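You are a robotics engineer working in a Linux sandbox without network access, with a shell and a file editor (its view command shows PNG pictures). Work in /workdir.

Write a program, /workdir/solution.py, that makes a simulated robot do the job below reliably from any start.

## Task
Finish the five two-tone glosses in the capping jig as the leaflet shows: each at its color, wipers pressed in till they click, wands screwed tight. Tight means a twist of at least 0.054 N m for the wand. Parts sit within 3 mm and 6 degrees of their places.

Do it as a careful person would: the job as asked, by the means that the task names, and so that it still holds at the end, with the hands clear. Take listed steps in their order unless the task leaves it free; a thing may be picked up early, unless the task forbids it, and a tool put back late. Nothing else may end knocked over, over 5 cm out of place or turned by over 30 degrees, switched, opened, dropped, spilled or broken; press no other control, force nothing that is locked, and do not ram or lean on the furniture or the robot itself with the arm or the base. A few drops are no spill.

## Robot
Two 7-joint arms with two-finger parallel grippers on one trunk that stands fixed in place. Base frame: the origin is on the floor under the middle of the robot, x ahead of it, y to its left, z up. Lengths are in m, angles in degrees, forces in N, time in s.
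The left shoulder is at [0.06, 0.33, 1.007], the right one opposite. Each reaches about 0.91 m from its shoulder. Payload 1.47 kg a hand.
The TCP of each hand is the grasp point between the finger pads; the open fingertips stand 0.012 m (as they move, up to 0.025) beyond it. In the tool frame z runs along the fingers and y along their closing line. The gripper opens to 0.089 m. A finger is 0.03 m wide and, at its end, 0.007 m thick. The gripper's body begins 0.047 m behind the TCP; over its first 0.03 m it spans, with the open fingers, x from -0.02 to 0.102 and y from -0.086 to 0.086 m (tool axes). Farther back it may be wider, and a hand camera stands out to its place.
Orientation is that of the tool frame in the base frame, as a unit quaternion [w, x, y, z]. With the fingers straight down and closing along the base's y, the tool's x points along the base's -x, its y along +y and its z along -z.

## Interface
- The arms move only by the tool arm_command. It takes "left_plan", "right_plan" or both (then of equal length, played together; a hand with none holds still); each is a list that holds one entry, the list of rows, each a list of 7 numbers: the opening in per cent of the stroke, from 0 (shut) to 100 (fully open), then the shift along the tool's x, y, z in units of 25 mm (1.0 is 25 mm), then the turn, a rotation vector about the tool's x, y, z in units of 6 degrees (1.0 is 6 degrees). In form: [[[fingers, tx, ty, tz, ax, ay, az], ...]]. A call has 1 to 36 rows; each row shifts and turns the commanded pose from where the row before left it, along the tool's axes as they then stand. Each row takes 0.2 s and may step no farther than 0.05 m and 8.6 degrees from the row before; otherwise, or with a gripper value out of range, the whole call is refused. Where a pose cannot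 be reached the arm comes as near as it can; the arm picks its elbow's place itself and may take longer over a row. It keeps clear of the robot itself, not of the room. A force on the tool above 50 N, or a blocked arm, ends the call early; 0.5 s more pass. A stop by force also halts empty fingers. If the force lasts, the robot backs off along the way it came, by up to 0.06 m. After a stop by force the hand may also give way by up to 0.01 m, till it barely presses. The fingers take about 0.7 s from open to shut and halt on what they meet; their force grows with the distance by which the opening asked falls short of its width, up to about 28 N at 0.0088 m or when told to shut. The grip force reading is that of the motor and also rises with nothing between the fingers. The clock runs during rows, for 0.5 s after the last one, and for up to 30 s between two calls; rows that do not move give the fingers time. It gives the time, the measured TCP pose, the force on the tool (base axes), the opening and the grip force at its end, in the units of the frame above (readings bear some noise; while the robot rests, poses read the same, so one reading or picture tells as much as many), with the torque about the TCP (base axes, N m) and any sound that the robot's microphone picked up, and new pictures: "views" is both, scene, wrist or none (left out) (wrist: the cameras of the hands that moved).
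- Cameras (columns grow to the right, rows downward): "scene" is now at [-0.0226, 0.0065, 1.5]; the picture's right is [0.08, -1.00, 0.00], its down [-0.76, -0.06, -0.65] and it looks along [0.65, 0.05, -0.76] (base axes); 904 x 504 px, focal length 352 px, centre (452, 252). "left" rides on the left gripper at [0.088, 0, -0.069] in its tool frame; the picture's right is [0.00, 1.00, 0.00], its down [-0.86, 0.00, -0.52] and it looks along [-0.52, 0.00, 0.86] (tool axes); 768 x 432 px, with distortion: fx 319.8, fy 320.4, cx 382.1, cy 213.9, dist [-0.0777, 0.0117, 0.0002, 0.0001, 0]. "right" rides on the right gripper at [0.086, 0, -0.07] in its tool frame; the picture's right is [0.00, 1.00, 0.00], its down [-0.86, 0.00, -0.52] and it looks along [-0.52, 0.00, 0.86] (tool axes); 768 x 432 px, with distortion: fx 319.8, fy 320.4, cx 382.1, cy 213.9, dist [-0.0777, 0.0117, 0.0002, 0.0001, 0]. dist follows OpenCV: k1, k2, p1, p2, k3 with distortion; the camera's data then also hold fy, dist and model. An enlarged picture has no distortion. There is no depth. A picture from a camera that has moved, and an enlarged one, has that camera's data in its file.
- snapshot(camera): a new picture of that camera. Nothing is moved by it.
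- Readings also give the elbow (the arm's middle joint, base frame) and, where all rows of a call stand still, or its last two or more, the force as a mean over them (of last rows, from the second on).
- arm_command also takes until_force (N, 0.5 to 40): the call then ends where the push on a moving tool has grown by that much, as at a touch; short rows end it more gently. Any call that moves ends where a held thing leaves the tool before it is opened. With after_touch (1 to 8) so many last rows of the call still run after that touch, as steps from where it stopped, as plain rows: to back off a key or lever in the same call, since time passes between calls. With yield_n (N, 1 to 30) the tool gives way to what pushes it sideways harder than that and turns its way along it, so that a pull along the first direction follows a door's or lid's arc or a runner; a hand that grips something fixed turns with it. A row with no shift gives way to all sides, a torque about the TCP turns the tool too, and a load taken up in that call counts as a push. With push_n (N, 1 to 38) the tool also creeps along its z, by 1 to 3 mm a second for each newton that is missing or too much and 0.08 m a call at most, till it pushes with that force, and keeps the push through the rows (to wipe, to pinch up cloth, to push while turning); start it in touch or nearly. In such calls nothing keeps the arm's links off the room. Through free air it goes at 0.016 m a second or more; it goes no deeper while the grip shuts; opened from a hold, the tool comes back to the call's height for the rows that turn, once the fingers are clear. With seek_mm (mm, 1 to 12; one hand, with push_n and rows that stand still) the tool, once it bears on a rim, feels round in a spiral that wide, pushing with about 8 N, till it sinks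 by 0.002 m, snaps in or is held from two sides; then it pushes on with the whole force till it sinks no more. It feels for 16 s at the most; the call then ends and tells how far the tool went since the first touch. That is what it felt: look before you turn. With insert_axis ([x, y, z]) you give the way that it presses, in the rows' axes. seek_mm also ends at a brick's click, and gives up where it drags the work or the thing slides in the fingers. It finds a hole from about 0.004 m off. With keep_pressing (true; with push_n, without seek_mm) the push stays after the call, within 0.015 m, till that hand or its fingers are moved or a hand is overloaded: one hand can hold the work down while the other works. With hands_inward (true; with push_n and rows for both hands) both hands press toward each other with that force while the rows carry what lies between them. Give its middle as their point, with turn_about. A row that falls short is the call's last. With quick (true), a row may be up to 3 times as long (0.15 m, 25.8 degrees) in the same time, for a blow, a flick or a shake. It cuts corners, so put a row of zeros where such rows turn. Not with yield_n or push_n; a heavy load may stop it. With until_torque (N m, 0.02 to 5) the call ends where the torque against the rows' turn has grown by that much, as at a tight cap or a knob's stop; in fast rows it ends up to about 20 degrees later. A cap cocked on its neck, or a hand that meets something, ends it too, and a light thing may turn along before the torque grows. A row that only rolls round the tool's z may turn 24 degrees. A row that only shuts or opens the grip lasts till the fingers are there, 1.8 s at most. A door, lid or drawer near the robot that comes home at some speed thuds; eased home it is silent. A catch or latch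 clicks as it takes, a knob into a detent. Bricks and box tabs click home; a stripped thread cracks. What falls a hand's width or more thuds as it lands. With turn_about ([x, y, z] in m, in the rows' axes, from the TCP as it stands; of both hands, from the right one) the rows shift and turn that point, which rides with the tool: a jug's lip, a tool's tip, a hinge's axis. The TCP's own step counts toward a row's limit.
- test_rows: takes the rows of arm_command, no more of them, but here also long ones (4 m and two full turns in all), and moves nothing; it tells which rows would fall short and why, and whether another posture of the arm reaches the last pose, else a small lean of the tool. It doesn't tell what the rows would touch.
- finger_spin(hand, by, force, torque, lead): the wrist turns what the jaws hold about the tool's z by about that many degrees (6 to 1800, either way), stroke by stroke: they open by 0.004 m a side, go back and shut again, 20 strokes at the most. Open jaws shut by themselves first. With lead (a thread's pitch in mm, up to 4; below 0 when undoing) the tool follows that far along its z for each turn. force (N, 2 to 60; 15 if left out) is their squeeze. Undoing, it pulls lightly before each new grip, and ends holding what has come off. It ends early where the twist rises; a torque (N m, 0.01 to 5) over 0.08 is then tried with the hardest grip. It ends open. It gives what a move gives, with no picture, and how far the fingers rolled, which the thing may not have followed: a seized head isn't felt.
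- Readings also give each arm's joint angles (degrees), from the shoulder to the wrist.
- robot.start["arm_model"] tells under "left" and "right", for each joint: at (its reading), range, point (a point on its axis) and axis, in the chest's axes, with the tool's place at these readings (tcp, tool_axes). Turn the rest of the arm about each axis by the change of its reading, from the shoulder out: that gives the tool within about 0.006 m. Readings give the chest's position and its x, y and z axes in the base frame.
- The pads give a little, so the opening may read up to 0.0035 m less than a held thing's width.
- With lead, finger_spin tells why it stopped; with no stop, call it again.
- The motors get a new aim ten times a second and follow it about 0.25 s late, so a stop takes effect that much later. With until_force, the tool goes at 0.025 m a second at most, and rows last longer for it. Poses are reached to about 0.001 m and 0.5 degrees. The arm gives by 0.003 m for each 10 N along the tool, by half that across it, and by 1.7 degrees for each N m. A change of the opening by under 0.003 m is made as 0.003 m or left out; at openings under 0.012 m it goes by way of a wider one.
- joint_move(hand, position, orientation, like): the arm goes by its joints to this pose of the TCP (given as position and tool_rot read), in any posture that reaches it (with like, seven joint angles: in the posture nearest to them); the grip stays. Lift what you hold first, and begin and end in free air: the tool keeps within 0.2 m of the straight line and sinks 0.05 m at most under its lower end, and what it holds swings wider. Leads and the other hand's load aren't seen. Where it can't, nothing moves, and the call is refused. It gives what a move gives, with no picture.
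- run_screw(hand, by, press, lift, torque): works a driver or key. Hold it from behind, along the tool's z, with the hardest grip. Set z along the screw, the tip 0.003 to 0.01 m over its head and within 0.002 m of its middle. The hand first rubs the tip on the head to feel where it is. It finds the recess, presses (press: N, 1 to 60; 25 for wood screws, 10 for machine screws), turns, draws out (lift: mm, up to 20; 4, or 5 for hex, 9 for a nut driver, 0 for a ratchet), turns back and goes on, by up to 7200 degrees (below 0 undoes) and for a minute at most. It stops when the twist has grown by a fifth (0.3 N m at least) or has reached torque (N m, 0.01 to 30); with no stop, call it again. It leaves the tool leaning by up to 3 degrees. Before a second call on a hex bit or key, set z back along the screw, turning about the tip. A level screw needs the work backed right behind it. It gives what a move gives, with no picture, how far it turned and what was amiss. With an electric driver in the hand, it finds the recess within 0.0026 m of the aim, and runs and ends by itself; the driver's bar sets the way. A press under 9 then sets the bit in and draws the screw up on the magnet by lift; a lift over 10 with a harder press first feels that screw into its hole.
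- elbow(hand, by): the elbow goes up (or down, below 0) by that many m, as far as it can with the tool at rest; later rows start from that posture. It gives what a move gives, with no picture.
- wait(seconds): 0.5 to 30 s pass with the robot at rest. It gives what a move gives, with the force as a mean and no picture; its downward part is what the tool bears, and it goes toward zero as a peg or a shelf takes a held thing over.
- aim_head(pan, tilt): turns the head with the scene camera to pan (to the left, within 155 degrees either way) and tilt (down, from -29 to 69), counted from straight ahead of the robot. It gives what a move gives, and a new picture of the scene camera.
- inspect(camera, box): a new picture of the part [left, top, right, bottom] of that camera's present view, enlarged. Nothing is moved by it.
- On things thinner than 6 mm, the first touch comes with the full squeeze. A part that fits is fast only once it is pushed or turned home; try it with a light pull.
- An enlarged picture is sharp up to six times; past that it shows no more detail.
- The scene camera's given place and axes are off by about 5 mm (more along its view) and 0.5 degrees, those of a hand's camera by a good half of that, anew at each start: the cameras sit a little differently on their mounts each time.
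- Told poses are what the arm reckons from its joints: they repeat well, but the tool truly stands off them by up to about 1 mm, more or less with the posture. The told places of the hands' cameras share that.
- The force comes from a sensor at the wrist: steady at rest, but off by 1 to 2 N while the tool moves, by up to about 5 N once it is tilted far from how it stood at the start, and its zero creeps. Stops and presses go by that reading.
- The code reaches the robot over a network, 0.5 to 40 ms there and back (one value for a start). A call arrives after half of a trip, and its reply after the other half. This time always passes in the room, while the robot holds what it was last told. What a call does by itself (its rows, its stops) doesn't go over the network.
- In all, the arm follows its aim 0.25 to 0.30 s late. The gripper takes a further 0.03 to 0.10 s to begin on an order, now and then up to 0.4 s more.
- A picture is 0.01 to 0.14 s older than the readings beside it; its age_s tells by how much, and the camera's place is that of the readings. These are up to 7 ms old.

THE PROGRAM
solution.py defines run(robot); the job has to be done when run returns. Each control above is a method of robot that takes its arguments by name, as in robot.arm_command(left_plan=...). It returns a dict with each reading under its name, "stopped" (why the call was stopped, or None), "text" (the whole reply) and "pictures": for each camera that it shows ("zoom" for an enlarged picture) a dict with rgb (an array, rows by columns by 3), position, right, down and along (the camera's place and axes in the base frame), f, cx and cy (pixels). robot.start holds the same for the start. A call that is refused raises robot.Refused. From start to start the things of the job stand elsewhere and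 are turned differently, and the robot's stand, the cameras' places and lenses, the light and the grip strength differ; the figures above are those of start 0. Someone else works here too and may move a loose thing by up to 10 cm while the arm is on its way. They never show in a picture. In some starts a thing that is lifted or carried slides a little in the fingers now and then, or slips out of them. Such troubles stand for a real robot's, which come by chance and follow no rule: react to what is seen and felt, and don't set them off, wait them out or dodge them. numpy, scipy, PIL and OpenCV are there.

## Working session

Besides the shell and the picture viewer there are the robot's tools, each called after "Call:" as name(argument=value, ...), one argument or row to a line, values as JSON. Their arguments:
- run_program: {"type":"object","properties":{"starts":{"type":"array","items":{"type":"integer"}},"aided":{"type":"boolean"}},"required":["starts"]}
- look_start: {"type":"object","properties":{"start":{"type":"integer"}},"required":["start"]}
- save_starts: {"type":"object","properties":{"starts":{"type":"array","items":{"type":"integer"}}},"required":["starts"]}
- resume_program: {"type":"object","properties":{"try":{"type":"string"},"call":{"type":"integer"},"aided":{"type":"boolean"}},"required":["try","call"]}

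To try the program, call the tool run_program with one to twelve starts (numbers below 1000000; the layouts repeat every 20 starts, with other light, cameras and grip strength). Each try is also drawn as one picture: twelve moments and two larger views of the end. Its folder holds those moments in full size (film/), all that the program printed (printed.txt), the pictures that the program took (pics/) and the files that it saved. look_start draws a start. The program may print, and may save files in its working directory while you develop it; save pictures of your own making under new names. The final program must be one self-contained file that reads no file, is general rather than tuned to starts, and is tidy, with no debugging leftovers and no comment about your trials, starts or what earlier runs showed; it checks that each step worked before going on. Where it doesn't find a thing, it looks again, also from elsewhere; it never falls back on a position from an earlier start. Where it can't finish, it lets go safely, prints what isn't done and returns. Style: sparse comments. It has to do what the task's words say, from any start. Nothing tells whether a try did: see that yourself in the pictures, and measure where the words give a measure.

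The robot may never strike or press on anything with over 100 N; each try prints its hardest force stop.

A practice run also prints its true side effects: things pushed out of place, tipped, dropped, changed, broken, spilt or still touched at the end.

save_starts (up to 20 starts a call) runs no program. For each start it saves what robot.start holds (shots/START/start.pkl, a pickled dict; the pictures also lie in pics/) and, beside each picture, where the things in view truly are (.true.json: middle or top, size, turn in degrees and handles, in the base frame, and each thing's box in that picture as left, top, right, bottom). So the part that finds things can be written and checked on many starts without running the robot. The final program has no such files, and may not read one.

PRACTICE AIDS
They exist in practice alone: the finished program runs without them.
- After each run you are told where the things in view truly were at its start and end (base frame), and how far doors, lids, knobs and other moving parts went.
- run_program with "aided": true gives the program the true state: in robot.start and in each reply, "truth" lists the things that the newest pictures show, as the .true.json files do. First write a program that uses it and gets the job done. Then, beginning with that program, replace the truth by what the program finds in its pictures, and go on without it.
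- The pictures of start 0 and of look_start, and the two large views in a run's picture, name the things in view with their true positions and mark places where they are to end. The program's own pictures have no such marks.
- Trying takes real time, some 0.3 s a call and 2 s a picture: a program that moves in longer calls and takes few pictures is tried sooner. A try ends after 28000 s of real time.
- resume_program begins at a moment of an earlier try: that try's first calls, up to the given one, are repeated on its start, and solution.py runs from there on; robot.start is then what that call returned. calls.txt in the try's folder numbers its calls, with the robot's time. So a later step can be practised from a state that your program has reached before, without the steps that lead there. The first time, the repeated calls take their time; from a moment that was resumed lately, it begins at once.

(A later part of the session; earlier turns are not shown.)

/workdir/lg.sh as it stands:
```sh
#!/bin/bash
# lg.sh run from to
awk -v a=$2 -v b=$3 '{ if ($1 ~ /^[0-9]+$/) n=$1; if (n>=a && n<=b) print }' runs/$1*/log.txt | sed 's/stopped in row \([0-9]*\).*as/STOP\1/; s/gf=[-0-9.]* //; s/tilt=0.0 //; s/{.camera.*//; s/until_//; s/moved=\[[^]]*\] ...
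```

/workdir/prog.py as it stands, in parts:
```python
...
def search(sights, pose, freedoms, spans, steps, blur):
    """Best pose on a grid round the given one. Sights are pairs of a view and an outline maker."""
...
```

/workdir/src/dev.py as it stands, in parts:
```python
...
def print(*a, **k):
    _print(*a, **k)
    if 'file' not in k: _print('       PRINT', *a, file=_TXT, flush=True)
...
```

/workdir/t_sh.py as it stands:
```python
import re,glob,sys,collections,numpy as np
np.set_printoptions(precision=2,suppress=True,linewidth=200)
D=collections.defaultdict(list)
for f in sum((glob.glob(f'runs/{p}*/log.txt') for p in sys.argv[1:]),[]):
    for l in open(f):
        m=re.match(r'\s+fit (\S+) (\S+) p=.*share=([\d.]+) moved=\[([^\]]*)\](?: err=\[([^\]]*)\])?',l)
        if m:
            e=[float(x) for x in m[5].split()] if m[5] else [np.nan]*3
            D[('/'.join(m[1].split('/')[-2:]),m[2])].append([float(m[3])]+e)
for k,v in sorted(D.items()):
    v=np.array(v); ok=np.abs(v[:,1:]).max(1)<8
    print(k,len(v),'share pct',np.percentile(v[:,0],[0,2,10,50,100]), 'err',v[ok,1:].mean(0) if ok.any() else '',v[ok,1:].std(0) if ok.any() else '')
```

Call:
run_program(
  starts=[48,30,31,32,34,35,36,37,38,39,53,44],
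  aided=true,
)

```text
start 48: the program ran to its end; ended at 838 s after 489 calls; force stops 0; side effects: none; picture: runs/016_start48/film.png
truly, at the start (base frame, m): glitter gloss barrel middle [0.495, 0.343, 0.799], turned -99.0 degrees; glitter gloss barrel middle [0.494, 0.251, 0.799], turned -95.0 degrees; glitter gloss barrel middle [0.496, 0.435, 0.799], turned -91.0 degrees; glitter gloss barrel middle [0.471, 0.297, 0.799], turned -87.0 degrees; glitter gloss barrel middle [0.472, 0.389, 0.799], turned -83.0 degrees; wiper middle [0.497, -0.144, 0.772], turned -107.0 degrees; wand middle [0.574, -0.167, 0.809], turned -107.0 degrees; wiper middle [0.484, -0.188, 0.772], turned -107.0 degrees; wand middle [0.56, -0.211, 0.809], turned -107.0 degrees; wiper middle [0.471, -0.232, 0.772], turned -107.0 degrees; wand middle [0.547, -0.255, 0.809], turned -107.0 degrees; wiper middle [0.457, -0.276, 0.772], turned -107.0 degrees; wand middle [0.534, -0.299, 0.809], turned -107.0 degrees; wiper middle [0.444, -0.32, 0.772], turned -107.0 degrees; wand middle [0.52, -0.343, 0.809], turned -107.0 degrees; capping jig middle [0.575, 0.05, 0.777], turned -90.0 degrees
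truly, at the end (base frame, m): glitter gloss barrel middle [0.575, 0.15, 0.805], turned -92.0 degrees; glitter gloss barrel middle [0.575, 0.1, 0.805], turned -92.0 degrees; glitter gloss barrel middle [0.575, 0.05, 0.805], turned -92.0 degrees; glitter gloss barrel middle [0.575, 0.0, 0.805], turned -92.0 degrees; glitter gloss barrel middle [0.575, -0.05, 0.805], turned -92.0 degrees; wand middle [0.575, 0.15, 0.825], turned 96.0 degrees; wiper middle [0.575, 0.1, 0.835], turned -88.0 degrees; wand middle [0.575, 0.1, 0.825], turned 98.0 degrees; wiper middle [0.575, 0.05, 0.835], turned -82.0 degrees; wand middle [0.575, 0.05, 0.825], turned 99.0 degrees; wiper middle [0.575, 0.0, 0.835], turned -78.0 degrees; wand middle [0.575, 0.0, 0.825], turned 101.0 degrees; wiper middle [0.575, -0.05, 0.835], turned -81.0 degrees; wand middle [0.575, -0.05, 0.825], turned 101.0 degrees; filled tube tray middle [0.483, 0.343, 0.766], turned -91.0 degrees; wand tray middle [0.514, -0.245, 0.787], turned -107.0 degrees
real 1566 cpu 43

start 30: the program ran to its end; ended at 888 s after 507 calls; force stops 0; side effects: none; picture: runs/016_start30/film.png
truly, at the start (base frame, m): glitter gloss barrel middle [0.619, 0.39, 0.799], turned -95.0 degrees; glitter gloss barrel middle [0.624, 0.298, 0.799], turned -91.0 degrees; glitter gloss barrel middle [0.615, 0.482, 0.799], turned -87.0 degrees; glitter gloss barrel middle [0.598, 0.343, 0.799], turned -83.0 degrees; glitter gloss barrel middle [0.593, 0.434, 0.799], turned -79.0 degrees; wiper middle [0.53, -0.108, 0.772], turned -101.0 degrees; wand middle [0.609, -0.123, 0.809], turned -101.0 degrees; wiper middle [0.522, -0.153, 0.772], turned -101.0 degrees; wand middle [0.6, -0.168, 0.809], turned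 -101.0 degrees; wiper middle [0.513, -0.199, 0.772], turned -101.0 degrees; wand middle [0.592, -0.214, 0.809], turned -101.0 degrees; wiper middle [0.504, -0.244, 0.772], turned -101.0 degrees; wand middle [0.583, -0.259, 0.809], turned -101.0 degrees; wiper middle [0.496, -0.289, 0.772], turned -101.0 degrees; wand middle [0.574, -0.304, 0.809], turned -101.0 degrees; capping jig middle [0.625, 0.1, 0.777], turned -90.0 degrees
truly, at the end (base frame, m): glitter gloss barrel middle [0.625, 0.2, 0.805], turned -92.0 degrees; glitter gloss barrel middle [0.625, 0.15, 0.805], turned -92.0 degrees; glitter gloss barrel middle [0.625, 0.1, 0.805], turned -92.0 degrees; glitter gloss barrel middle [0.625, 0.05, 0.805], turned -92.0 degrees; glitter gloss barrel middle [0.625, 0.0, 0.805], turned -92.0 degrees; wiper middle [0.625, 0.2, 0.835], turned -85.0 degrees; wand middle [0.625, 0.2, 0.825], turned 100.0 degrees; wiper middle [0.625, 0.15, 0.835], turned -80.0 degrees; wand middle [0.625, 0.15, 0.825], turned 101.0 degrees; wiper middle [0.625, 0.1, 0.835], turned -75.0 degrees; wand middle [0.625, 0.1, 0.825], turned 102.0 degrees; wiper middle [0.625, 0.05, 0.835], turned -73.0 degrees; wand middle [0.625, 0.05, 0.825], turned 104.0 degrees; wiper middle [0.625, 0.0, 0.835], turned -82.0 degrees; wand middle [0.625, 0.0, 0.825], turned 105.0 degrees; wand tray middle [0.557, -0.207, 0.787], turned -101.0 degrees
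real 1607 cpu 43

start 31: the program ran to its end; ended at 863 s after 489 calls; force stops 0; side effects: none; picture: runs/016_start31/film.png
truly, at the start (base frame, m): glitter gloss barrel middle [0.585, 0.338, 0.799], turned -106.0 degrees; glitter gloss barrel middle [0.572, 0.247, 0.799], turned -102.0 degrees; glitter gloss barrel middle [0.598, 0.429, 0.799], turned -98.0 degrees; glitter gloss barrel middle [0.555, 0.296, 0.799], turned -94.0 degrees; glitter gloss barrel middle [0.568, 0.387, 0.799], turned -90.0 degrees; wiper middle [0.491, -0.17, 0.772], turned -82.0 degrees; wand middle [0.57, -0.158, 0.809], turned -82.0 degrees; wiper middle [0.498, -0.216, 0.772], turned -82.0 degrees; wand middle [0.577, -0.204, 0.809], turned -82.0 degrees; wiper middle [0.504, -0.261, 0.772], turned -82.0 degrees; wand middle [0.584, -0.249, 0.809], turned -82.0 degrees; wiper middle [0.511, -0.307, 0.772], turned -82.0 degrees; wand middle [0.59, -0.295, 0.809], turned -82.0 degrees; wiper middle [0.518, -0.352, 0.772], turned -82.0 degrees; wand middle [0.597, -0.34, 0.809], turned -82.0 degrees; filled tube tray middle [0.573, 0.339, 0.766], turned -98.0 degrees
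truly, at the end (base frame, m): glitter gloss barrel middle [0.625, 0.15, 0.805], turned -92.0 degrees; glitter gloss barrel middle [0.625, 0.1, 0.805], turned -92.0 degrees; glitter gloss barrel middle [0.625, 0.05, 0.805], turned -92.0 degrees; glitter gloss barrel middle [0.625, 0.0, 0.805], turned -92.0 degrees; glitter gloss barrel middle [0.625, -0.05, 0.805], turned -92.0 degrees; wiper middle [0.625, 0.15, 0.835], turned -66.0 degrees; wand middle [0.625, 0.15, 0.825], turned 118.0 degrees; wiper middle [0.625, 0.1, 0.835], turned -67.0 degrees; wand middle [0.625, 0.1, 0.825], turned 120.0 degrees; wiper middle [0.625, 0.05, 0.835], turned -59.0 degrees; wand middle [0.625, 0.05, 0.825], turned 122.0 degrees; wiper middle [0.625, 0.0, 0.835], turned -52.0 degrees; wand middle [0.625, 0.0, 0.825], turned 123.0 degrees; wiper middle [0.625, -0.05, 0.835], turned -46.0 degrees; wand middle [0.625, -0.05, 0.825], turned 124.0 degrees; wand tray middle [0.549, -0.255, 0.787], turned -82.0 degrees
real 1558 cpu 45

start 32: the program ran to its end; ended at 417 s after 246 calls; force stops 0; side effects: none; picture: runs/016_start32/film.png
truly, at the start (base frame, m): glitter gloss barrel middle [0.658, 0.394, 0.799], turned -89.0 degrees; glitter gloss barrel middle [0.672, 0.303, 0.799], turned -85.0 degrees; glitter gloss barrel middle [0.643, 0.484, 0.799], turned -81.0 degrees; glitter gloss barrel middle [0.641, 0.344, 0.799], turned -77.0 degrees; glitter gloss barrel middle [0.627, 0.435, 0.799], turned -73.0 degrees; wiper middle [0.619, -0.121, 0.772], turned -95.0 degrees; wand middle [0.698, -0.128, 0.809], turned -95.0 degrees; wiper middle [0.615, -0.167, 0.772], turned -95.0 degrees; wand middle [0.695, -0.173, 0.809], turned -95.0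 degrees; wiper middle [0.611, -0.213, 0.772], turned -95.0 degrees; wand middle [0.691, -0.219, 0.809], turned -95.0 degrees; wiper middle [0.607, -0.259, 0.772], turned -95.0 degrees; wand middle [0.687, -0.265, 0.809], turned -95.0 degrees; wiper middle [0.604, -0.305, 0.772], turned -95.0 degrees; wand middle [0.683, -0.311, 0.809], turned -95.0 degrees; filled tube tray middle [0.646, 0.392, 0.766], turned -81.0 degrees
truly, at the end (base frame, m): glitter gloss barrel middle [0.725, 0.2, 0.805], turned -90.0 degrees; glitter gloss barrel middle [0.725, 0.15, 0.805], turned -90.0 degrees; glitter gloss barrel middle [0.725, 0.1, 0.805], turned -90.0 degrees; glitter gloss barrel middle [0.725, 0.05, 0.805], turned -90.0 degrees; glitter gloss barrel middle [0.725, 0.0, 0.805], turned -90.0 degrees; wiper middle [0.725, 0.2, 0.835], turned -69.0 degrees; wand middle [0.698, -0.128, 0.809], turned -95.0 degrees; wiper middle [0.725, 0.15, 0.835], turned -73.0 degrees; wand middle [0.695, -0.174, 0.809], turned -95.0 degrees; wiper middle [0.725, 0.1, 0.835], turned -72.0 degrees; wand middle [0.691, -0.219, 0.809], turned -95.0 degrees; wiper middle [0.725, 0.05, 0.835], turned -80.0 degrees; wand middle [0.687, -0.265, 0.809], turned -95.0 degrees; wiper middle [0.725, 0.0, 0.835], turned -79.0 degrees; wand middle [0.683, -0.311, 0.809], turned -95.0 degrees; filled tube tray middle [0.646, 0.392, 0.766], turned -81.0 degrees
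Setback: the right arm fell short
Setback: the right arm fell short
Setback: the right arm fell short
Setback: the right arm fell short
Setback: the right arm fell short
Setback: the right arm fell short
Setback: the right arm fell short
Not done at pocket 1 from the right: wand put in
Not done at pocket 2 from the right: wand put in
Not done at pocket 3 from the right: wand put in
Not done at pocket 4 from the right: wand put in
Not done at pocket 5 from the right: wand put in
Not done at pocket 1 from the right: wand screwed tight
Not done at pocket 2 from the right: wand screwed tight
Not done at pocket 3 from the right: wand screwed tight
Not done at pocket 4 from the right: wand screwed tight
Not done at pocket 5 from the right: wand screwed tight
real 832 cpu 33

start 34: the program ran to its end; ended at 400 s after 246 calls; force stops 0; side effects: none; picture: runs/016_start34/film.png
truly, at the start (base frame, m): glitter gloss barrel middle [0.631, 0.391, 0.799], turned -85.0 degrees; glitter gloss barrel middle [0.652, 0.302, 0.799], turned -81.0 degrees; glitter gloss barrel middle [0.61, 0.481, 0.799], turned -77.0 degrees; glitter gloss barrel middle [0.618, 0.341, 0.799], turned -73.0 degrees; glitter gloss barrel middle [0.597, 0.43, 0.799], turned -69.0 degrees; wiper middle [0.574, -0.115, 0.772], turned -82.0 degrees; wand middle [0.653, -0.104, 0.809], turned -82.0 degrees; wiper middle [0.58, -0.16, 0.772], turned -82.0 degrees; wand middle [0.659, -0.15, 0.809], turned -82.0 degrees; wiper middle [0.586, -0.206, 0.772], turned -82.0 degrees; wand middle [0.665, -0.195, 0.809], turned -82.0 degrees; wiper middle [0.592, -0.251, 0.772], turned -82.0 degrees; wand middle [0.672, -0.241, 0.809], turned -82.0 degrees; wiper middle [0.598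, -0.297, 0.772], turned -82.0 degrees; wand middle [0.678, -0.286, 0.809], turned -82.0 degrees; filled tube tray middle [0.619, 0.388, 0.766], turned -77.0 degrees
truly, at the end (base frame, m): glitter gloss barrel middle [0.675, 0.2, 0.805], turned -90.0 degrees; glitter gloss barrel middle [0.675, 0.15, 0.805], turned -90.0 degrees; glitter gloss barrel middle [0.675, 0.1, 0.805], turned -90.0 degrees; glitter gloss barrel middle [0.675, 0.05, 0.805], turned -90.0 degrees; glitter gloss barrel middle [0.675, 0.0, 0.805], turned -90.0 degrees; wiper middle [0.675, 0.2, 0.835], turned -72.0 degrees; wand middle [0.653, -0.103, 0.809], turned -82.0 degrees; wiper middle [0.675, 0.15, 0.835], turned -63.0 degrees; wand middle [0.659, -0.149, 0.809], turned -82.0 degrees; wiper middle [0.675, 0.1, 0.835], turned -62.0 degrees; wand middle [0.665, -0.195, 0.809], turned -82.0 degrees; wiper middle [0.675, 0.05, 0.835], turned -60.0 degrees; wand middle [0.671, -0.24, 0.809], turned -82.0 degrees; wiper middle [0.675, 0.0, 0.835], turned -55.0 degrees; wand middle [0.677, -0.286, 0.809], turned -82.0 degrees; filled tube tray middle [0.619, 0.388, 0.766], turned -77.0 degrees
Setback: the right arm fell short
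Setback: the right arm fell short
Setback: the right arm fell short
Setback: the right arm fell short
Setback: the right arm fell short
Setback: the right arm fell short
Setback: the right arm fell short
Not done at pocket 1 from the right: wand put in
Not done at pocket 2 from the right: wand put in
Not done at pocket 3 from the right: wand put in
Not done at pocket 4 from the right: wand put in
Not done at pocket 5 from the right: wand put in
Not done at pocket 1 from the right: wand screwed tight
Not done at pocket 2 from the right: wand screwed tight
Not done at pocket 3 from the right: wand screwed tight
Not done at pocket 4 from the right: wand screwed tight
Not done at pocket 5 from the right: wand screwed tight
real 769 cpu 33

start 35: the program ran to its end; ended at 862 s after 498 calls; force stops 0; side effects: none; picture: runs/016_start35/film.png
truly, at the start (base frame, m): glitter gloss barrel middle [0.53, 0.239, 0.799], turned -110.0 degrees; glitter gloss barrel middle [0.511, 0.149, 0.799], turned -106.0 degrees; glitter gloss barrel middle [0.549, 0.329, 0.799], turned -102.0 degrees; glitter gloss barrel middle [0.497, 0.199, 0.799], turned -98.0 degrees; glitter gloss barrel middle [0.516, 0.289, 0.799], turned -94.0 degrees; wiper middle [0.493, -0.252, 0.772], turned -106.0 degrees; wand middle [0.57, -0.275, 0.809], turned -106.0 degrees; wiper middle [0.48, -0.297, 0.772], turned -106.0 degrees; wand middle [0.557, -0.319, 0.809], turned -106.0 degrees; wiper middle [0.467, -0.341, 0.772], turned -106.0 degrees; wand middle [0.544, -0.363, 0.809], turned -106.0 degrees; wiper middle [0.454, -0.385, 0.772], turned -106.0 degrees; wand middle [0.531, -0.407, 0.809], turned -106.0 degrees; wiper middle [0.441, -0.429, 0.772],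 turned -106.0 degrees; wand middle [0.518, -0.452, 0.809], turned -106.0 degrees; wand tray middle [0.51, -0.353, 0.787], turned -106.0 degrees
truly, at the end (base frame, m): glitter gloss barrel middle [0.575, 0.05, 0.805], turned -92.0 degrees; glitter gloss barrel middle [0.575, 0.0, 0.805], turned -92.0 degrees; glitter gloss barrel middle [0.575, -0.05, 0.805], turned -92.0 degrees; glitter gloss barrel middle [0.575, -0.1, 0.805], turned -92.0 degrees; glitter gloss barrel middle [0.575, -0.15, 0.805], turned -91.0 degrees; wiper middle [0.575, 0.05, 0.835], turned -76.0 degrees; wand middle [0.575, 0.05, 0.825], turned 102.0 degrees; wiper middle [0.575, 0.0, 0.835], turned -77.0 degrees; wand middle [0.575, 0.0, 0.825], turned 103.0 degrees; wiper middle [0.575, -0.05, 0.835], turned -81.0 degrees; wand middle [0.575, -0.05, 0.825], turned 104.0 degrees; wiper middle [0.575, -0.1, 0.835], turned -83.0 degrees; wand middle [0.575, -0.1, 0.825], turned 105.0 degrees; wiper middle [0.575, -0.15, 0.835], turned -95.0 degrees; wand middle [0.575, -0.15, 0.825], turned 107.0 degrees; wand tray middle [0.51, -0.353, 0.787], turned -106.0 degrees
real 1577 cpu 44

start 36: the program ran to its end; ended at 883 s after 496 calls; force stops 0; side effects: none; picture: runs/016_start36/film.png
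truly, at the start (base frame, m): glitter gloss barrel middle [0.644, 0.279, 0.799], turned -99.0 degrees; glitter gloss barrel middle [0.643, 0.187, 0.799], turned -95.0 degrees; glitter gloss barrel middle [0.646, 0.371, 0.799], turned -91.0 degrees; glitter gloss barrel middle [0.62, 0.233, 0.799], turned -87.0 degrees; glitter gloss barrel middle [0.621, 0.325, 0.799], turned -83.0 degrees; wiper middle [0.576, -0.198, 0.772], turned -92.0 degrees; wand middle [0.655, -0.201, 0.809], turned -92.0 degrees; wiper middle [0.574, -0.244, 0.772], turned -92.0 degrees; wand middle [0.654, -0.247, 0.809], turned -92.0 degrees; wiper middle [0.573, -0.29, 0.772], turned -92.0 degrees; wand middle [0.653, -0.293, 0.809], turned -92.0 degrees; wiper middle [0.571, -0.336, 0.772], turned -92.0 degrees; wand middle [0.651, -0.339, 0.809], turned -92.0 degrees; wiper middle [0.57, -0.382, 0.772], turned -92.0 degrees; wand middle [0.65, -0.385, 0.809], turned -92.0 degrees; capping jig middle [0.675, 0.0, 0.777], turned -90.0 degrees
truly, at the end (base frame, m): glitter gloss barrel middle [0.675, 0.1, 0.805], turned -92.0 degrees; glitter gloss barrel middle [0.675, 0.05, 0.805], turned -92.0 degrees; glitter gloss barrel middle [0.675, 0.0, 0.805], turned -92.0 degrees; glitter gloss barrel middle [0.675, -0.05, 0.805], turned -92.0 degrees; glitter gloss barrel middle [0.675, -0.1, 0.805], turned -92.0 degrees; wiper middle [0.675, 0.1, 0.835], turned -75.0 degrees; wand middle [0.675, 0.1, 0.825], turned 109.0 degrees; wiper middle [0.675, 0.05, 0.835], turned -81.0 degrees; wand middle [0.675, 0.05, 0.825], turned 110.0 degrees; wiper middle [0.675, 0.0, 0.835], turned -76.0 degrees; wand middle [0.675, 0.0, 0.825], turned 111.0 degrees; wiper middle [0.675, -0.05,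 0.835], turned -64.0 degrees; wand middle [0.675, -0.05, 0.825], turned 111.0 degrees; wiper middle [0.675, -0.1, 0.835], turned -64.0 degrees; wand middle [0.675, -0.1, 0.825], turned 112.0 degrees; wand tray middle [0.618, -0.291, 0.787], turned -92.0 degrees
real 1657 cpu 41

start 37: the program ran to its end; ended at 863 s after 508 calls; force stops 0; side effects: none; picture: runs/016_start37/film.png
truly, at the start (base frame, m): glitter gloss barrel middle [0.525, 0.231, 0.799], turned -99.0 degrees; glitter gloss barrel middle [0.523, 0.139, 0.799], turned -95.0 degrees; glitter gloss barrel middle [0.527, 0.323, 0.799], turned -91.0 degrees; glitter gloss barrel middle [0.5, 0.185, 0.799], turned -87.0 degrees; glitter gloss barrel middle [0.502, 0.277, 0.799], turned -83.0 degrees; wiper middle [0.44, -0.258, 0.772], turned -79.0 degrees; wand middle [0.519, -0.243, 0.809], turned -79.0 degrees; wiper middle [0.449, -0.303, 0.772], turned -79.0 degrees; wand middle [0.527, -0.288, 0.809], turned -79.0 degrees; wiper middle [0.457, -0.348, 0.772], turned -79.0 degrees; wand middle [0.536, -0.333, 0.809], turned -79.0 degrees; wiper middle [0.466, -0.393, 0.772], turned -79.0 degrees; wand middle [0.544, -0.379, 0.809], turned -79.0 degrees; wiper middle [0.474, -0.438, 0.772], turned -79.0 degrees; wand middle [0.553, -0.424, 0.809], turned -79.0 degrees; wand tray middle [0.501, -0.34, 0.787], turned -79.0 degrees
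truly, at the end (base frame, m): glitter gloss barrel middle [0.575, 0.05, 0.805], turned -91.0 degrees; glitter gloss barrel middle [0.575, 0.0, 0.805], turned -92.0 degrees; glitter gloss barrel middle [0.575, -0.05, 0.805], turned -92.0 degrees; glitter gloss barrel middle [0.575, -0.1, 0.805], turned -92.0 degrees; glitter gloss barrel middle [0.575, -0.15, 0.805], turned -92.0 degrees; wiper middle [0.575, 0.05, 0.835], turned -55.0 degrees; wand middle [0.575, 0.05, 0.825], turned 125.0 degrees; wiper middle [0.575, 0.0, 0.835], turned -47.0 degrees; wand middle [0.575, 0.0, 0.825], turned 126.0 degrees; wiper middle [0.575, -0.05, 0.835], turned -45.0 degrees; wand middle [0.575, -0.05, 0.825], turned 128.0 degrees; wiper middle [0.575, -0.1, 0.835], turned -50.0 degrees; wand middle [0.575, -0.1, 0.825], turned 128.0 degrees; wiper middle [0.575, -0.15, 0.835], turned -53.0 degrees; wand middle [0.575, -0.15, 0.825], turned 128.0 degrees; wand tray middle [0.502, -0.34, 0.787], turned -79.0 degrees
real 1583 cpu 47

start 38: the program ran to its end; ended at 851 s after 495 calls; force stops 0; side effects: none; picture: runs/016_start38/film.png
truly, at the start (base frame, m): glitter gloss barrel middle [0.532, 0.297, 0.799], turned -92.0 degrees; glitter gloss barrel middle [0.542, 0.206, 0.799], turned -88.0 degrees; glitter gloss barrel middle [0.522, 0.388, 0.799], turned -84.0 degrees; glitter gloss barrel middle [0.513, 0.249, 0.799], turned -80.0 degrees; glitter gloss barrel middle [0.503, 0.34, 0.799], turned -76.0 degrees; wiper middle [0.502, -0.188, 0.772], turned -92.0 degrees; wand middle [0.582, -0.191, 0.809], turned -92.0 degrees; wiper middle [0.5, -0.234, 0.772], turned -92.0 degrees; wand middle [0.58, -0.237, 0.809], turned -92.0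 degrees; wiper middle [0.499, -0.28, 0.772], turned -92.0 degrees; wand middle [0.579, -0.282, 0.809], turned -92.0 degrees; wiper middle [0.497, -0.326, 0.772], turned -92.0 degrees; wand middle [0.577, -0.328, 0.809], turned -92.0 degrees; wiper middle [0.496, -0.372, 0.772], turned -92.0 degrees; wand middle [0.576, -0.374, 0.809], turned -92.0 degrees; wand tray middle [0.544, -0.281, 0.787], turned -92.0 degrees
truly, at the end (base frame, m): glitter gloss barrel middle [0.575, 0.1, 0.805], turned -92.0 degrees; glitter gloss barrel middle [0.575, 0.05, 0.805], turned -92.0 degrees; glitter gloss barrel middle [0.575, 0.0, 0.805], turned -92.0 degrees; glitter gloss barrel middle [0.575, -0.05, 0.805], turned -92.0 degrees; glitter gloss barrel middle [0.575, -0.1, 0.805], turned -92.0 degrees; wiper middle [0.575, 0.1, 0.835], turned -69.0 degrees; wand middle [0.575, 0.1, 0.825], turned 111.0 degrees; wiper middle [0.575, 0.05, 0.835], turned -75.0 degrees; wand middle [0.575, 0.05, 0.825], turned 112.0 degrees; wiper middle [0.575, 0.0, 0.835], turned -74.0 degrees; wand middle [0.575, 0.0, 0.825], turned 114.0 degrees; wiper middle [0.575, -0.05, 0.835], turned -65.0 degrees; wand middle [0.575, -0.05, 0.825], turned 101.0 degrees; wiper middle [0.575, -0.1, 0.835], turned -63.0 degrees; wand middle [0.575, -0.1, 0.825], turned 115.0 degrees; filled tube tray middle [0.52, 0.296, 0.766], turned -84.0 degrees
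real 1658 cpu 44

start 39: the program ran to its end; ended at 406 s after 246 calls; force stops 0; side effects: none; picture: runs/016_start39/film.png
truly, at the start (base frame, m): glitter gloss barrel middle [0.717, 0.287, 0.799], turned -94.0 degrees; glitter gloss barrel middle [0.723, 0.195, 0.799], turned -90.0 degrees; glitter gloss barrel middle [0.711, 0.378, 0.799], turned -86.0 degrees; glitter gloss barrel middle [0.696, 0.239, 0.799], turned -82.0 degrees; glitter gloss barrel middle [0.69, 0.331, 0.799], turned -78.0 degrees; wiper middle [0.601, -0.183, 0.772], turned -91.0 degrees; wand middle [0.681, -0.184, 0.809], turned -91.0 degrees; wiper middle [0.6, -0.229, 0.772], turned -91.0 degrees; wand middle [0.68, -0.23, 0.809], turned -91.0 degrees; wiper middle [0.6, -0.275, 0.772], turned -91.0 degrees; wand middle [0.68, -0.276, 0.809], turned -91.0 degrees; wiper middle [0.599, -0.321, 0.772], turned -91.0 degrees; wand middle [0.679, -0.322, 0.809], turned -91.0 degrees; wiper middle [0.598, -0.367, 0.772], turned -91.0 degrees; wand middle [0.678, -0.368, 0.809], turned -91.0 degrees; capping leaflet middle [0.642, 0.654, 0.893], turned -89.0 degrees
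truly, at the end (base frame, m): glitter gloss barrel middle [0.725, 0.1, 0.805], turned -90.0 degrees; glitter gloss barrel middle [0.725, 0.05, 0.805], turned -90.0 degrees; glitter gloss barrel middle [0.725, 0.0, 0.805], turned -90.0 degrees; glitter gloss barrel middle [0.725, -0.05, 0.805], turned -90.0 degrees; glitter gloss barrel middle [0.725, -0.1, 0.805], turned -90.0 degrees; wiper middle [0.725, 0.1, 0.835], turned -76.0 degrees; wand middle [0.681, -0.184, 0.809], turned -91.0 degrees; wiper middle [0.725, 0.05, 0.835], turned -79.0 degrees; wand middle [0.68, -0.23, 0.809], turned -91.0 degrees; wiper middle [0.725, 0.0, 0.835], turned -75.0 degrees; wand middle [0.68, -0.276, 0.809], turned -91.0 degrees; wiper middle [0.725, -0.05, 0.835], turned -69.0 degrees; wand middle [0.679, -0.322, 0.809], turned -91.0 degrees; wiper middle [0.725, -0.1, 0.835], turned -67.0 degrees; wand middle [0.678, -0.368, 0.809], turned -91.0 degrees; wand tray middle [0.645, -0.276, 0.787], turned -91.0 degrees
Setback: the right arm fell short
Setback: the right arm fell short
Setback: the right arm fell short
Setback: the right arm fell short
Setback: the right arm fell short
Setback: the right arm fell short
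Setback: the right arm fell short
Not done at pocket 1 from the right: wand put in
Not done at pocket 2 from the right: wand put in
Not done at pocket 3 from the right: wand put in
Not done at pocket 4 from the right: wand put in
Not done at pocket 5 from the right: wand put in
Not done at pocket 1 from the right: wand screwed tight
Not done at pocket 2 from the right: wand screwed tight
Not done at pocket 3 from the right: wand screwed tight
Not done at pocket 4 from the right: wand screwed tight
Not done at pocket 5 from the right: wand screwed tight
real 792 cpu 31

start 53: the program ran to its end; ended at 406 s after 246 calls; force stops 0; side effects: none; picture: runs/016_start53/film.png
truly, at the start (base frame, m): glitter gloss barrel middle [0.705, 0.347, 0.799], turned -95.0 degrees; glitter gloss barrel middle [0.71, 0.255, 0.799], turned -91.0 degrees; glitter gloss barrel middle [0.699, 0.439, 0.799], turned -87.0 degrees; glitter gloss barrel middle [0.683, 0.3, 0.799], turned -83.0 degrees; glitter gloss barrel middle [0.678, 0.391, 0.799], turned -79.0 degrees; wiper middle [0.638, -0.169, 0.772], turned -87.0 degrees; wand middle [0.717, -0.165, 0.809], turned -87.0 degrees; wiper middle [0.64, -0.215, 0.772], turned -87.0 degrees; wand middle [0.72, -0.211, 0.809], turned -87.0 degrees; wiper middle [0.642, -0.261, 0.772], turned -87.0 degrees; wand middle [0.722, -0.257, 0.809], turned -87.0 degrees; wiper middle [0.644, -0.307, 0.772], turned -87.0 degrees; wand middle [0.724, -0.303, 0.809], turned -87.0 degrees; wand middle [0.726, -0.349, 0.809], turned -87.0 degrees; capping leaflet middle [0.664, 0.71, 0.893], turned -89.0 degrees; lid middle [0.83, 0.75, 0.791], turned -87.0 degrees
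truly, at the end (base frame, m): glitter gloss barrel middle [0.725, 0.15, 0.805], turned -90.0 degrees; glitter gloss barrel middle [0.725, 0.1, 0.805], turned -90.0 degrees; glitter gloss barrel middle [0.725, 0.05, 0.805], turned -90.0 degrees; glitter gloss barrel middle [0.725, 0.0, 0.805], turned -90.0 degrees; glitter gloss barrel middle [0.725, -0.05, 0.805], turned -90.0 degrees; wiper middle [0.725, 0.15, 0.835], turned -75.0 degrees; wand middle [0.717, -0.165, 0.809], turned -87.0 degrees; wiper middle [0.725, 0.1, 0.835], turned -72.0 degrees; wand middle [0.72, -0.211, 0.809], turned -87.0 degrees; wiper middle [0.725, 0.05, 0.835], turned -72.0 degrees; wand middle [0.722, -0.257, 0.809], turned -87.0 degrees; wiper middle [0.725, 0.0, 0.835], turned -63.0 degrees; wand middle [0.724, -0.303, 0.809], turned -87.0 degrees; wiper middle [0.725, -0.05, 0.835], turned -58.0 degrees; wand middle [0.726, -0.349, 0.809], turned -87.0 degrees
Setback: the right arm fell short
Setback: the right arm fell short
Setback: the right arm fell short
Setback: the right arm fell short
Setback: the right arm fell short
Setback: the right arm fell short
Setback: the right arm fell short
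Not done at pocket 1 from the right: wand put in
Not done at pocket 2 from the right: wand put in
Not done at pocket 3 from the right: wand put in
Not done at pocket 4 from the right: wand put in
Not done at pocket 5 from the right: wand put in
Not done at pocket 1 from the right: wand screwed tight
Not done at pocket 2 from the right: wand screwed tight
Not done at pocket 3 from the right: wand screwed tight
Not done at pocket 4 from the right: wand screwed tight
Not done at pocket 5 from the right: wand screwed tight
real 783 cpu 34

start 44: the program ran to its end; ended at 865 s after 499 calls; force stops 0; side effects: none; picture: runs/016_start44/film.png
truly, at the start (base frame, m): glitter gloss barrel middle [0.599, 0.341, 0.799], turned -107.0 degrees; glitter gloss barrel middle [0.584, 0.251, 0.799], turned -103.0 degrees; glitter gloss barrel middle [0.614, 0.432, 0.799], turned -99.0 degrees; glitter gloss barrel middle [0.568, 0.3, 0.799], turned -95.0 degrees; glitter gloss barrel middle [0.583, 0.391, 0.799], turned -91.0 degrees; wiper middle [0.595, -0.139, 0.772], turned -91.0 degrees; wand middle [0.675, -0.141, 0.809], turned -91.0 degrees; wiper middle [0.594, -0.185, 0.772], turned -91.0 degrees; wand middle [0.674, -0.187, 0.809], turned -91.0 degrees; wiper middle [0.593, -0.231, 0.772], turned -91.0 degrees; wand middle [0.673, -0.233, 0.809], turned -91.0 degrees; wiper middle [0.592, -0.277, 0.772], turned -91.0 degrees; wand middle [0.672, -0.279, 0.809], turned -91.0 degrees; wiper middle [0.591, -0.323, 0.772], turned -91.0 degrees; wand middle [0.671, -0.325, 0.809], turned -91.0 degrees; filled tube tray middle [0.587, 0.343, 0.766], turned -99.0 degrees
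truly, at the end (base frame, m): glitter gloss barrel middle [0.675, 0.15, 0.805], turned -92.0 degrees; glitter gloss barrel middle [0.675, 0.1, 0.805], turned -92.0 degrees; glitter gloss barrel middle [0.675, 0.05, 0.805], turned -92.0 degrees; glitter gloss barrel middle [0.675, 0.0, 0.805], turned -91.0 degrees; glitter gloss barrel middle [0.675, -0.05, 0.805], turned -92.0 degrees; wiper middle [0.675, 0.15, 0.835], turned -71.0 degrees; wand middle [0.675, 0.15, 0.825], turned 111.0 degrees; wiper middle [0.675, 0.1, 0.835], turned -76.0 degrees; wand middle [0.675, 0.1, 0.825], turned 109.0 degrees; wiper middle [0.675, 0.05, 0.835], turned -81.0 degrees; wand middle [0.675, 0.05, 0.825], turned 107.0 degrees; wiper middle [0.675, 0.0, 0.835], turned -74.0 degrees; wand middle [0.675, 0.0, 0.825], turned 111.0 degrees; wiper middle [0.675, -0.05, 0.835], turned -72.0 degrees; wand middle [0.675, -0.05, 0.825], turned 111.0 degrees; filled tube tray middle [0.587, 0.343, 0.766], turned -99.0 degrees
real 1560 cpu 42
```

```bash
cd /workdir; ./lg.sh 016_start32 224 246 | tail -32; ./lg.sh 016_start34 228 236 | tail; grep -c PRINT runs/016*/log.txt; grep -n "wiper \[0.575, 0.15" runs/016_start48/log.txt
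```

```text
 PRINT Setback: the right arm fell short
 233 t=402 r recover/let_go/move n=2 p=[730.1 1.4 980.3] h=26.2 l=13.1 gap=9.6 F=[0.0, -0.2, 0.5] Tz=0.0 
 234 t=403 r next_part/survey/travel/move n=11 p=[727.8 0.6 987.7] h=26.2 l=13.1 gap=9.6 F=[-0.1, -0.2, 0.7] Tz=0.01 ['right hand out of reach, approached as far as the arm can: row 1 (row 1
 PRINT Setback: the right arm fell short
 235 t=404 r recover/let_go/move n=2 p=[727.7 0.5 987.8] h=26.2 l=13.0 gap=9.6 F=[0.0, -0.1, 0.6] Tz=0.0 
 236 t=405 r next_part/survey/travel/move n=11 p=[727.3 0.4 992.3] h=26.4 l=13.1 gap=9.6 F=[0.2, -0.3, 0.5] Tz=0.01 ['right hand out of reach, approached as far as the arm can: row 1 (row 1:
 PRINT Setback: the right arm fell short
 237 t=406 r recover/let_go/move n=2 p=[727.1 0.2 993.6] h=26.7 l=13.2 gap=9.6 F=[0.0, -0.1, 0.4] Tz=-0.01 
 238 t=406 r next_part/survey/travel/move n=11 p=[726.1 0.1 996.2] h=26.6 l=13.3 gap=9.6 F=[-0.1, 0.0, 0.4] Tz=-0.02 ['right hand out of reach, approached as far as the arm can: row 1 (row 1
 PRINT Setback: the right arm fell short
 239 t=407 r recover/let_go/move n=2 p=[726. 0.1 996.1] h=26.5 l=13.3 gap=9.6 F=[0.0, -0.2, 0.4] Tz=-0.01 
 240 t=408 r next_part/survey/travel/move n=10 p=[ 724.8 -0.7 1000. ] h=26.6 l=13.3 gap=9.6 F=[0.0, -0.2, 0.4] Tz=0.0 ['right hand out of reach, approached as far as the arm can: row 1 (row 
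 PRINT Setback: the right arm fell short
 241 t=409 r recover/let_go/move n=2 p=[724.8 -0.7 999.9] h=26.5 l=13.3 gap=9.6 F=[0.1, -0.1, 0.4] Tz=0.0 
 242 t=410 r next_part/survey/travel/move n=10 p=[ 724. -0.9 1003.5] h=26.5 l=13.3 gap=9.6 F=[-0.2, -0.2, 0.4] Tz=-0.01 ['right hand out of reach, approached as far as the arm can: row 1 (ro
 PRINT Setback: the right arm fell short
 243 t=411 r recover/let_go/move n=2 p=[ 724. -0.9 1003.6] h=26.5 l=13.3 gap=9.6 F=[0.0, -0.3, 0.4] Tz=-0.01 
 244 t=412 r next_part/survey/travel/move n=10 p=[ 722.8 -1.3 1007.6] h=26.5 l=13.3 gap=9.6 F=[-0.1, 0.0, 0.5] Tz=-0.02 ['right hand out of reach, approached as far as the arm can: row 1 (ro
 PRINT Setback: the right arm fell short
 245 t=413 r finish/let_go/move n=2 p=[ 722.7 -1.1 1007.7] h=26.5 l=13.3 gap=9.6 F=[0.0, 0.0, 0.4] Tz=-0.02 
 246 t=417 r use/park/travel/move n=19 p=[ 359.6 -359.9 1078.7] h=-0.1 l=0.1 gap=9.6 F=[0.1, -0.2, 0.6] Tz=-0.01 
 PRINT Not done at pocket 1 from the right: wand put in
 PRINT Not done at pocket 2 from the right: wand put in
 PRINT Not done at pocket 3 from the right: wand put in
 PRINT Not done at pocket 4 from the right: wand put in
 PRINT Not done at pocket 5 from the right: wand put in
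 PRINT Not done at pocket 1 from the right: wand screwed tight
 PRINT Not done at pocket 2 from the right: wand screwed tight
 PRINT Not done at pocket 3 from the right: wand screwed tight
 PRINT Not done at pocket 4 from the right: wand screwed tight
 PRINT Not done at pocket 5 from the right: wand screwed tight
 PRINT real 832 cpu 33
 230 t=383 r press/move n=34 {'force': 23} p=[681.7 4.4 868.8] h=28.0 l=4.1 gap=9.5 F=[-0.2, -0.4, 2.8] Tz=0.0 STOP22 HEARD snap 
 231 t=384 r press/move n=3 p=[680.1 3.4 888.1] h=28.1 l=4.2 gap=9.5 F=[0.6, -0.2, 0.2] Tz=-0.01 
 232 t=385 r next_part/survey/travel/move n=14 p=[678.7 3.5 991. ] h=28.0 l=4.3 gap=10.0 F=[0.3, -0.2, 0.2] Tz=-0.01 ['right hand out of reach, approached as far as the arm can: row 4 (row 4
 PRINT Setback: the right arm fell short
 233 t=386 r recover/let_go/move n=2 p=[678.5 3.2 991. ] h=28.1 l=4.2 gap=10.0 F=[0.3, -0.1, 0.3] Tz=0.0 
 234 t=387 r next_part/survey/travel/move n=11 p=[677.8 2.2 993.8] h=28.1 l=4.2 gap=10.0 F=[0.4, -0.2, 0.4] Tz=-0.01 ['right hand out of reach, approached as far as the arm can: row 1 (row 1
 PRINT Setback: the right arm fell short
 235 t=388 r recover/let_go/move n=2 p=[677.8 2.3 993.9] h=28.1 l=4.2 gap=10.0 F=[0.3, 0.0, 0.3] Tz=-0.01 
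 236 t=388 r next_part/survey/travel/move n=11 p=[677.1 1.4 996.8] h=28.1 l=4.2 gap=10.0 F=[0.2, -0.2, 0.3] Tz=-0.01 ['right hand out of reach, approached as far as the arm can: row 1 (row 1
 PRINT Setback: the right arm fell short
runs/016_start30/log.txt:1
runs/016_start31/log.txt:1
runs/016_start32/log.txt:18
runs/016_start34/log.txt:18
runs/016_start35/log.txt:1
runs/016_start36/log.txt:1
runs/016_start37/log.txt:1
runs/016_start38/log.txt:1
runs/016_start39/log.txt:18
runs/016_start44/log.txt:1
runs/016_start48/log.txt:1
runs/016_start53/log.txt:18
212:       NEW wiper [0.575, 0.15, 0.835] yaw=-91.0 tilt=0
```

```bash
cd /workdir && python3 t_sh.py 016; for r in runs/016*; do echo $r $(grep -c "HELD barrel" $r/log.txt) $(grep -c "HELD wiper" $r/log.txt) $(grep -c "HELD wand" $r/log.txt); done; grep -h HELD runs/016*/log.txt | python3 -c "
import sys,re,numpy as np
for l in sys.stdin:
    c=np.array(re.search(r'change=\[([^\]]*)',l)[1].split(),float); t=np.array(re.search(r'turn=\[([^\]]*)',l)[1].split(),float)
    if np.abs(c).max()>2 or np.abs(t).max()>2.5: print(l.strip())
"; ./lg.sh 016_start48 78 112
```

```text
('aim/fit_held', 'barrel_outline') 68 share pct [0.59 0.62 0.73 0.84 0.96] err [-0.26  0.02 -0.59] [0.47 0.59 0.56]
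('aim/fit_held', 'held_wiper_outline') 60 share pct [0.78 0.79 0.87 0.94 0.99] err [ 0.32  0.32 -0.48] [0.52 0.54 0.71]
('aim/fit_held', 'wand_outline') 40 share pct [0.72 0.77 0.8  0.84 0.94] err [0.33 0.54 0.03] [0.62 0.51 0.8 ]
('aim/fit_jig', 'jig_outline') 68 share pct [0.47 0.57 0.62 0.75 0.93] err [ 0.52 -0.24 -0.18] [0.45 0.48 0.54]
('aim/locate', 'flange_outline') 40 share pct [0.72 0.72 0.74 0.83 0.93] err [0.43 0.67 0.19] [0.62 0.59 0.76]
('aim/locate', 'neck_outline') 60 share pct [0.41 0.46 0.56 0.66 0.88] err [0.26 0.33 0.32] [0.54 0.61 0.79]
('bring_in_right_hand/fit_jig', 'jig_outline') 12 share pct [0.6  0.61 0.64 0.66 0.72] err [ 0.42 -0.02  0.33] [0.33 0.39 0.79]
('calibrate/calibrate', '<lambda>') 24 share pct [0.97 0.97 0.98 0.99 0.99] err  
('find_jig/fit_jig', 'jig_outline') 12 share pct [0.96 0.96 0.98 0.99 1.  ] err [-0.52  0.23  1.62] [1.77 2.31 2.81]
('find_parts/locate', 'barrel_outline') 60 share pct [0.62 0.64 0.69 0.79 0.89] err [ 0.53 -0.29 -0.06] [0.97 0.66 0.66]
('find_parts/locate', 'flange_outline') 69 share pct [0.51 0.51 0.54 0.79 0.99] err [0.96 0.3  0.32] [0.97 0.6  0.79]
('find_parts/locate', 'wand_outline') 40 share pct [0.6  0.61 0.68 0.79 0.9 ] err [0.57 0.29 0.19] [0.7  0.86 0.76]
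('read_jig/fit_jig', 'jig_outline') 12 share pct [0.85 0.87 0.96 0.98 1.  ] err [ 0.45 -0.44 -0.06] [0.34 0.48 0.66]
('sight/locate', 'barrel_outline') 72 share pct [0.72 0.72 0.78 0.86 0.91] err [ 0.39 -0.15 -0.06] [0.62 0.56 0.66]
('sight/locate', 'flange_outline') 60 share pct [0.88 0.89 0.92 0.99 1.  ] err [0.69 0.15 0.32] [0.59 0.41 0.79]
('sight/locate', 'wand_outline') 80 share pct [0.65 0.67 0.83 0.94 0.98] err [0.57 0.26 0.19] [0.58 0.64 0.76]
runs/016_start30 7 5 5
runs/016_start31 6 5 5
runs/016_start32 5 5 0
runs/016_start34 5 5 0
runs/016_start35 6 5 5
runs/016_start36 5 5 5
runs/016_start37 8 5 5
runs/016_start38 6 5 5
runs/016_start39 5 5 0
runs/016_start44 5 5 5
runs/016_start48 5 5 5
runs/016_start53 5 5 0
HELD wiper was=[-3.1  0.  18.1] change=[-0.4 -0.1 -0.9] turn=[-3.9 -0.  -1.4] share=0.93
HELD barrel was=[  6.7   0.  -10.9] change=[-1.6  0.1  3. ] turn=[-0.   0.7 -0. ] share=0.73
HELD wiper was=[-3.8  0.  17.6] change=[-0.3 -0.   0.1] turn=[-2.9  0.1 -2. ] share=0.80
HELD wiper was=[-4.1  0.  17.9] change=[-0.5  0.  -0.5] turn=[4.  0.7 1.6] share=0.93
HELD wiper was=[-4.3  0.  18.9] change=[-0.2 -0.1 -0.1] turn=[-5.   0.1 -1.8] share=0.96
HELD wiper was=[-3.2  0.  17.9] change=[ 0.1  0.  -0.6] turn=[ 4.6 -0.2  1.5] share=0.95
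HELD wiper was=[-3.6  0.  17.9] change=[-0.4  0.1 -0.8] turn=[3.9 0.1 1.6] share=0.99
HELD wiper was=[-3.7  0.  17.8] change=[ 0.6  0.  -1. ] turn=[ 4.7 -0.2  1.7] share=0.98
HELD wiper was=[-3.6  0.  17.9] change=[ 0.6  0.1 -0.5] turn=[ 5.9 -1.1  2.1] share=0.95
HELD wiper was=[-3.6  0.  18. ] change=[ 0.3  0.1 -1. ] turn=[ 4.9 -0.2  1.8] share=0.92
HELD wand was=[ 5.8  0.  -3.3] change=[-0.7  0.  -3.1] turn=[0.  2.5 0. ] share=0.84
HELD wiper was=[-3.2  0.  17.5] change=[ 0.7 -0.  -1.1] turn=[-4.5 -0.4 -1.7] share=0.96
HELD wiper was=[-2.4  0.  18.2] change=[ 0.3  0.1 -1.2] turn=[ 5.3 -0.4  2. ] share=0.88
HELD wiper was=[-4.1  0.  18.1] change=[-0.6 -0.1 -0. ] turn=[-4.1  0.2 -1.5] share=0.96
 78 t=132 l insert/move n=3 p=[574.1 -50.7 863.5] h=-0.3 l=0.5 gap=24.0 F=[0.1, 0.2, -0.4] Tz=-0.01 
 79 t=133 l insert/home_in/move n=2 p=[573.6 -49.7 859.4] h=-0.3 l=0.5 gap=24.0 F=[-0.5, 0.3, -0.8] Tz=0.0 
 80 t=134 l insert/home_in/move n=2 p=[575.1 -49.8 855.4] h=-0.3 l=0.5 gap=24.0 F=[0.0, 0.4, -0.6] Tz=0.01 
 81 t=136 l insert/move n=11 {'force': 4} p=[574.8 -50.7 828.7] h=0.1 l=0.5 gap=24.0 F=[-0.1, 0.1, 0.3] Tz=0.0 STOP11 
 82 t=137 l insert/open_to n=1 p=[574.8 -50.7 828.8] h=0.1 l=0.5 gap=31.2 F=[-0.4, 0.1, -0.2] Tz=0.0 
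 83 t=142 l move_aside/sight/travel/move n=22 p=[495.1 434. 875.8] h=-91.0 l=8.0 gap=31.2 F=[-0.2, 0.4, -0.6] Tz=0.0 
 NEW glitter gloss barrel [0.575, -0.05, 0.805] yaw=-90.0 tilt=0
 84 inspect fetch_barrel/next_part/move_aside/sight 
 fit next_part/move_aside/sight/locate barrel p=[496.2 434.8 834.6] yaw=-0.6 share=0.86 err=[ 0.2 -0.2 -0.4] dyaw=0.4 truetilt=0
 85 t=144 l move_aside/grip/reach_round/move n=2 p=[496.6 433.6 874.2] h=-90.5 l=8.0 gap=31.2 F=[0.0, 0.3, -0.2] Tz=-0.01 
 86 t=145 l grip/reach_round/home_in/move n=2 p=[495.6 434.1 864. ] h=-90.6 l=7.9 gap=31.2 F=[-0.4, 0.1, -0.2] Tz=0.0 
 87 t=147 l move_aside/grip/reach_round/move n=10 {'force': 4} p=[496. 433.4 822.7] h=-90.6 l=8.4 gap=31.2 F=[-0.5, 0.3, -0.6] Tz=-0.01 
 88 t=148 l move_aside/grip/close_on/open_to n=1 p=[495.9 433.3 822.7] h=-90.6 l=8.4 gap=24.0 F=[-0.3, 0.1, -0.5] Tz=0.0 
 89 t=149 l next_part/move_aside/grip/move n=4 p=[495.1 433.2 834.1] h=-90.6 l=8.4 gap=24.0 F=[0.0, 0.4, -0.7] Tz=-0.01 
 90 t=152 l move_aside/set_down/travel/move n=11 p=[470.7 387.5 858.2] h=-90.7 l=8.5 gap=24.0 F=[-0.2, 0.1, -0.6] Tz=0.0 
 91 t=155 l next_part/move_aside/set_down/move n=11 {'force': 4} p=[471.2 387.3 822.6] h=-90.6 l=8.4 gap=24.0 F=[0.0, 0.2, 0.0] Tz=-0.01 STOP11 
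 92 t=156 l next_part/move_aside/set_down/open_to n=1 p=[471.2 387.3 822.5] h=-90.6 l=8.4 gap=31.2 F=[0.0, 0.2, -0.4] Tz=0.0 
 93 t=157 l next_part/move_aside/set_down/move n=4 p=[471. 386.9 874.5] h=-90.6 l=8.4 gap=31.2 F=[-0.6, 0.6, -0.3] Tz=-0.02 
 94 t=161 l fetch_barrel/sight/travel/move n=17 p=[471.3 389.2 876.3] h=-0.6 l=0.2 gap=31.2 F=[-0.4, 0.0, -0.3] Tz=0.0 
 95 inspect fetch_barrel/sight 
 fit fetch_barrel/sight/locate barrel p=[471. 388.7 834.6] yaw=-0.7 share=0.87 err=[-0. -0.3 -0.4] dyaw=0.3 truetilt=0
 HUE fetch_barrel 7 1.02
 96 t=162 l fetch_barrel/grip/reach_round/move n=2 p=[471. 388.6 874.4] h=-0.6 l=0.2 gap=31.2 F=[-0.3, 0.2, -0.6] Tz=0.0 
 97 t=163 l grip/reach_round/home_in/move n=2 p=[471.1 388. 864.5] h=-0.6 l=0.4 gap=31.2 F=[-0.3, 0.4, -0.2] Tz=-0.01 
 98 t=166 l fetch_barrel/grip/reach_round/move n=10 {'force': 4} p=[470.4 389. 822. ] h=-0.9 l=0.4 gap=31.2 F=[0.1, 0.3, -0.3] Tz=-0.01 
 99 t=167 l fetch_barrel/grip/close_on/open_to n=1 p=[470.5 388.9 822.1] h=-1.0 l=0.3 gap=24.0 F=[0.0, 0.1, 0.1] Tz=0.0 
 100 t=168 l fetch_barrel/grip/move n=4 p=[470.7 388.7 834.3] h=-1.0 l=0.3 gap=24.0 F=[-0.5, 0.2, -1.0] Tz=-0.01 
 101 t=173 l insert/travel/move n=20 p=[573. 49.8 876.5] h=-0.6 l=0.4 gap=24.0 F=[-0.4, 0.3, -0.4] Tz=-0.01 
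 102 t=174 l insert/move n=5 {'force': 4} p=[573. 49.7 864.5] h=-0.6 l=0.4 gap=24.0 F=[-0.1, 0.3, -0.8] Tz=-0.01 
 NEW glitter gloss barrel [0.574, 0.05, 0.842] yaw=-91.0 tilt=0
 103 inspect insert/aim 
 fit insert/aim/fit_held barrel p=[573.2 49.8 877.1] yaw=-0.3 tilt=0.4 share=0.89 err=[-0.8 -0.2 -0.9] dyaw=0.7 truetilt=0
 HELD barrel was=[ 0.4 0. -12.5] change=[-0.3 -0. -0.2] turn=[-0. 0.3 0. ] share=0.89
 fit insert/aim/fit_jig jig p=[575.1 49.8 793.9] yaw=-0.0 share=0.64 err=[ 0.1 -0.2 -0.1] dyaw=-0.0 truetilt=0
 104 t=177 l insert/move n=3 p=[573.2 49.6 864.6] h=-0.6 l=0.5 gap=24.0 F=[-0.4, 0.4, -0.6] Tz=0.0 
 105 t=178 l insert/home_in/move n=2 p=[573.8 49.8 858.8] h=-0.6 l=0.8 gap=24.0 F=[-0.4, 0.5, -0.9] Tz=-0.01 
 106 t=178 l insert/home_in/move n=2 p=[573.3 49.9 854.6] h=-0.6 l=0.3 gap=24.0 F=[-0.4, 0.4, -0.8] Tz=-0.01 
 107 t=181 l insert/move n=11 {'force': 4} p=[574.7 50.1 828.1] h=-0.1 l=0.8 gap=24.0 F=[-0.4, 0.1, 0.1] Tz=0.0 STOP11 
 108 t=182 l insert/open_to n=1 p=[574.7 50.2 828.1] h=-0.1 l=0.8 gap=31.2 F=[-0.3, 0.1, -0.2] Tz=-0.01 
 109 t=187 l use/park/travel/move n=20 p=[ 358.9 359.8 1080.6] h=-0.1 l=0.3 gap=31.2 F=[0.0, 0.1, -0.3] Tz=-0.01 
 110 t=191 r calibrate/stand_at/travel/move n=20 p=[484.4 49.8 847.9] h=-0.3 l=30.6 gap=88.8 F=[0.1, 0.0, -1.1] Tz=0.0 
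 111 t=193 r bring_in_right_hand/calibrate/calibrate n=6 p=[484.4 49.8 848. ] h=-0.3 l=30.6 gap=88.8 F=[0.2, 0.0, -1.0] Tz=0.01 
 NEW glitter gloss barrel [0.575, 0.05, 0.805] yaw=-90.0 tilt=0
 112 inspect bring_in_right_hand/calibrate/calibrate 
```

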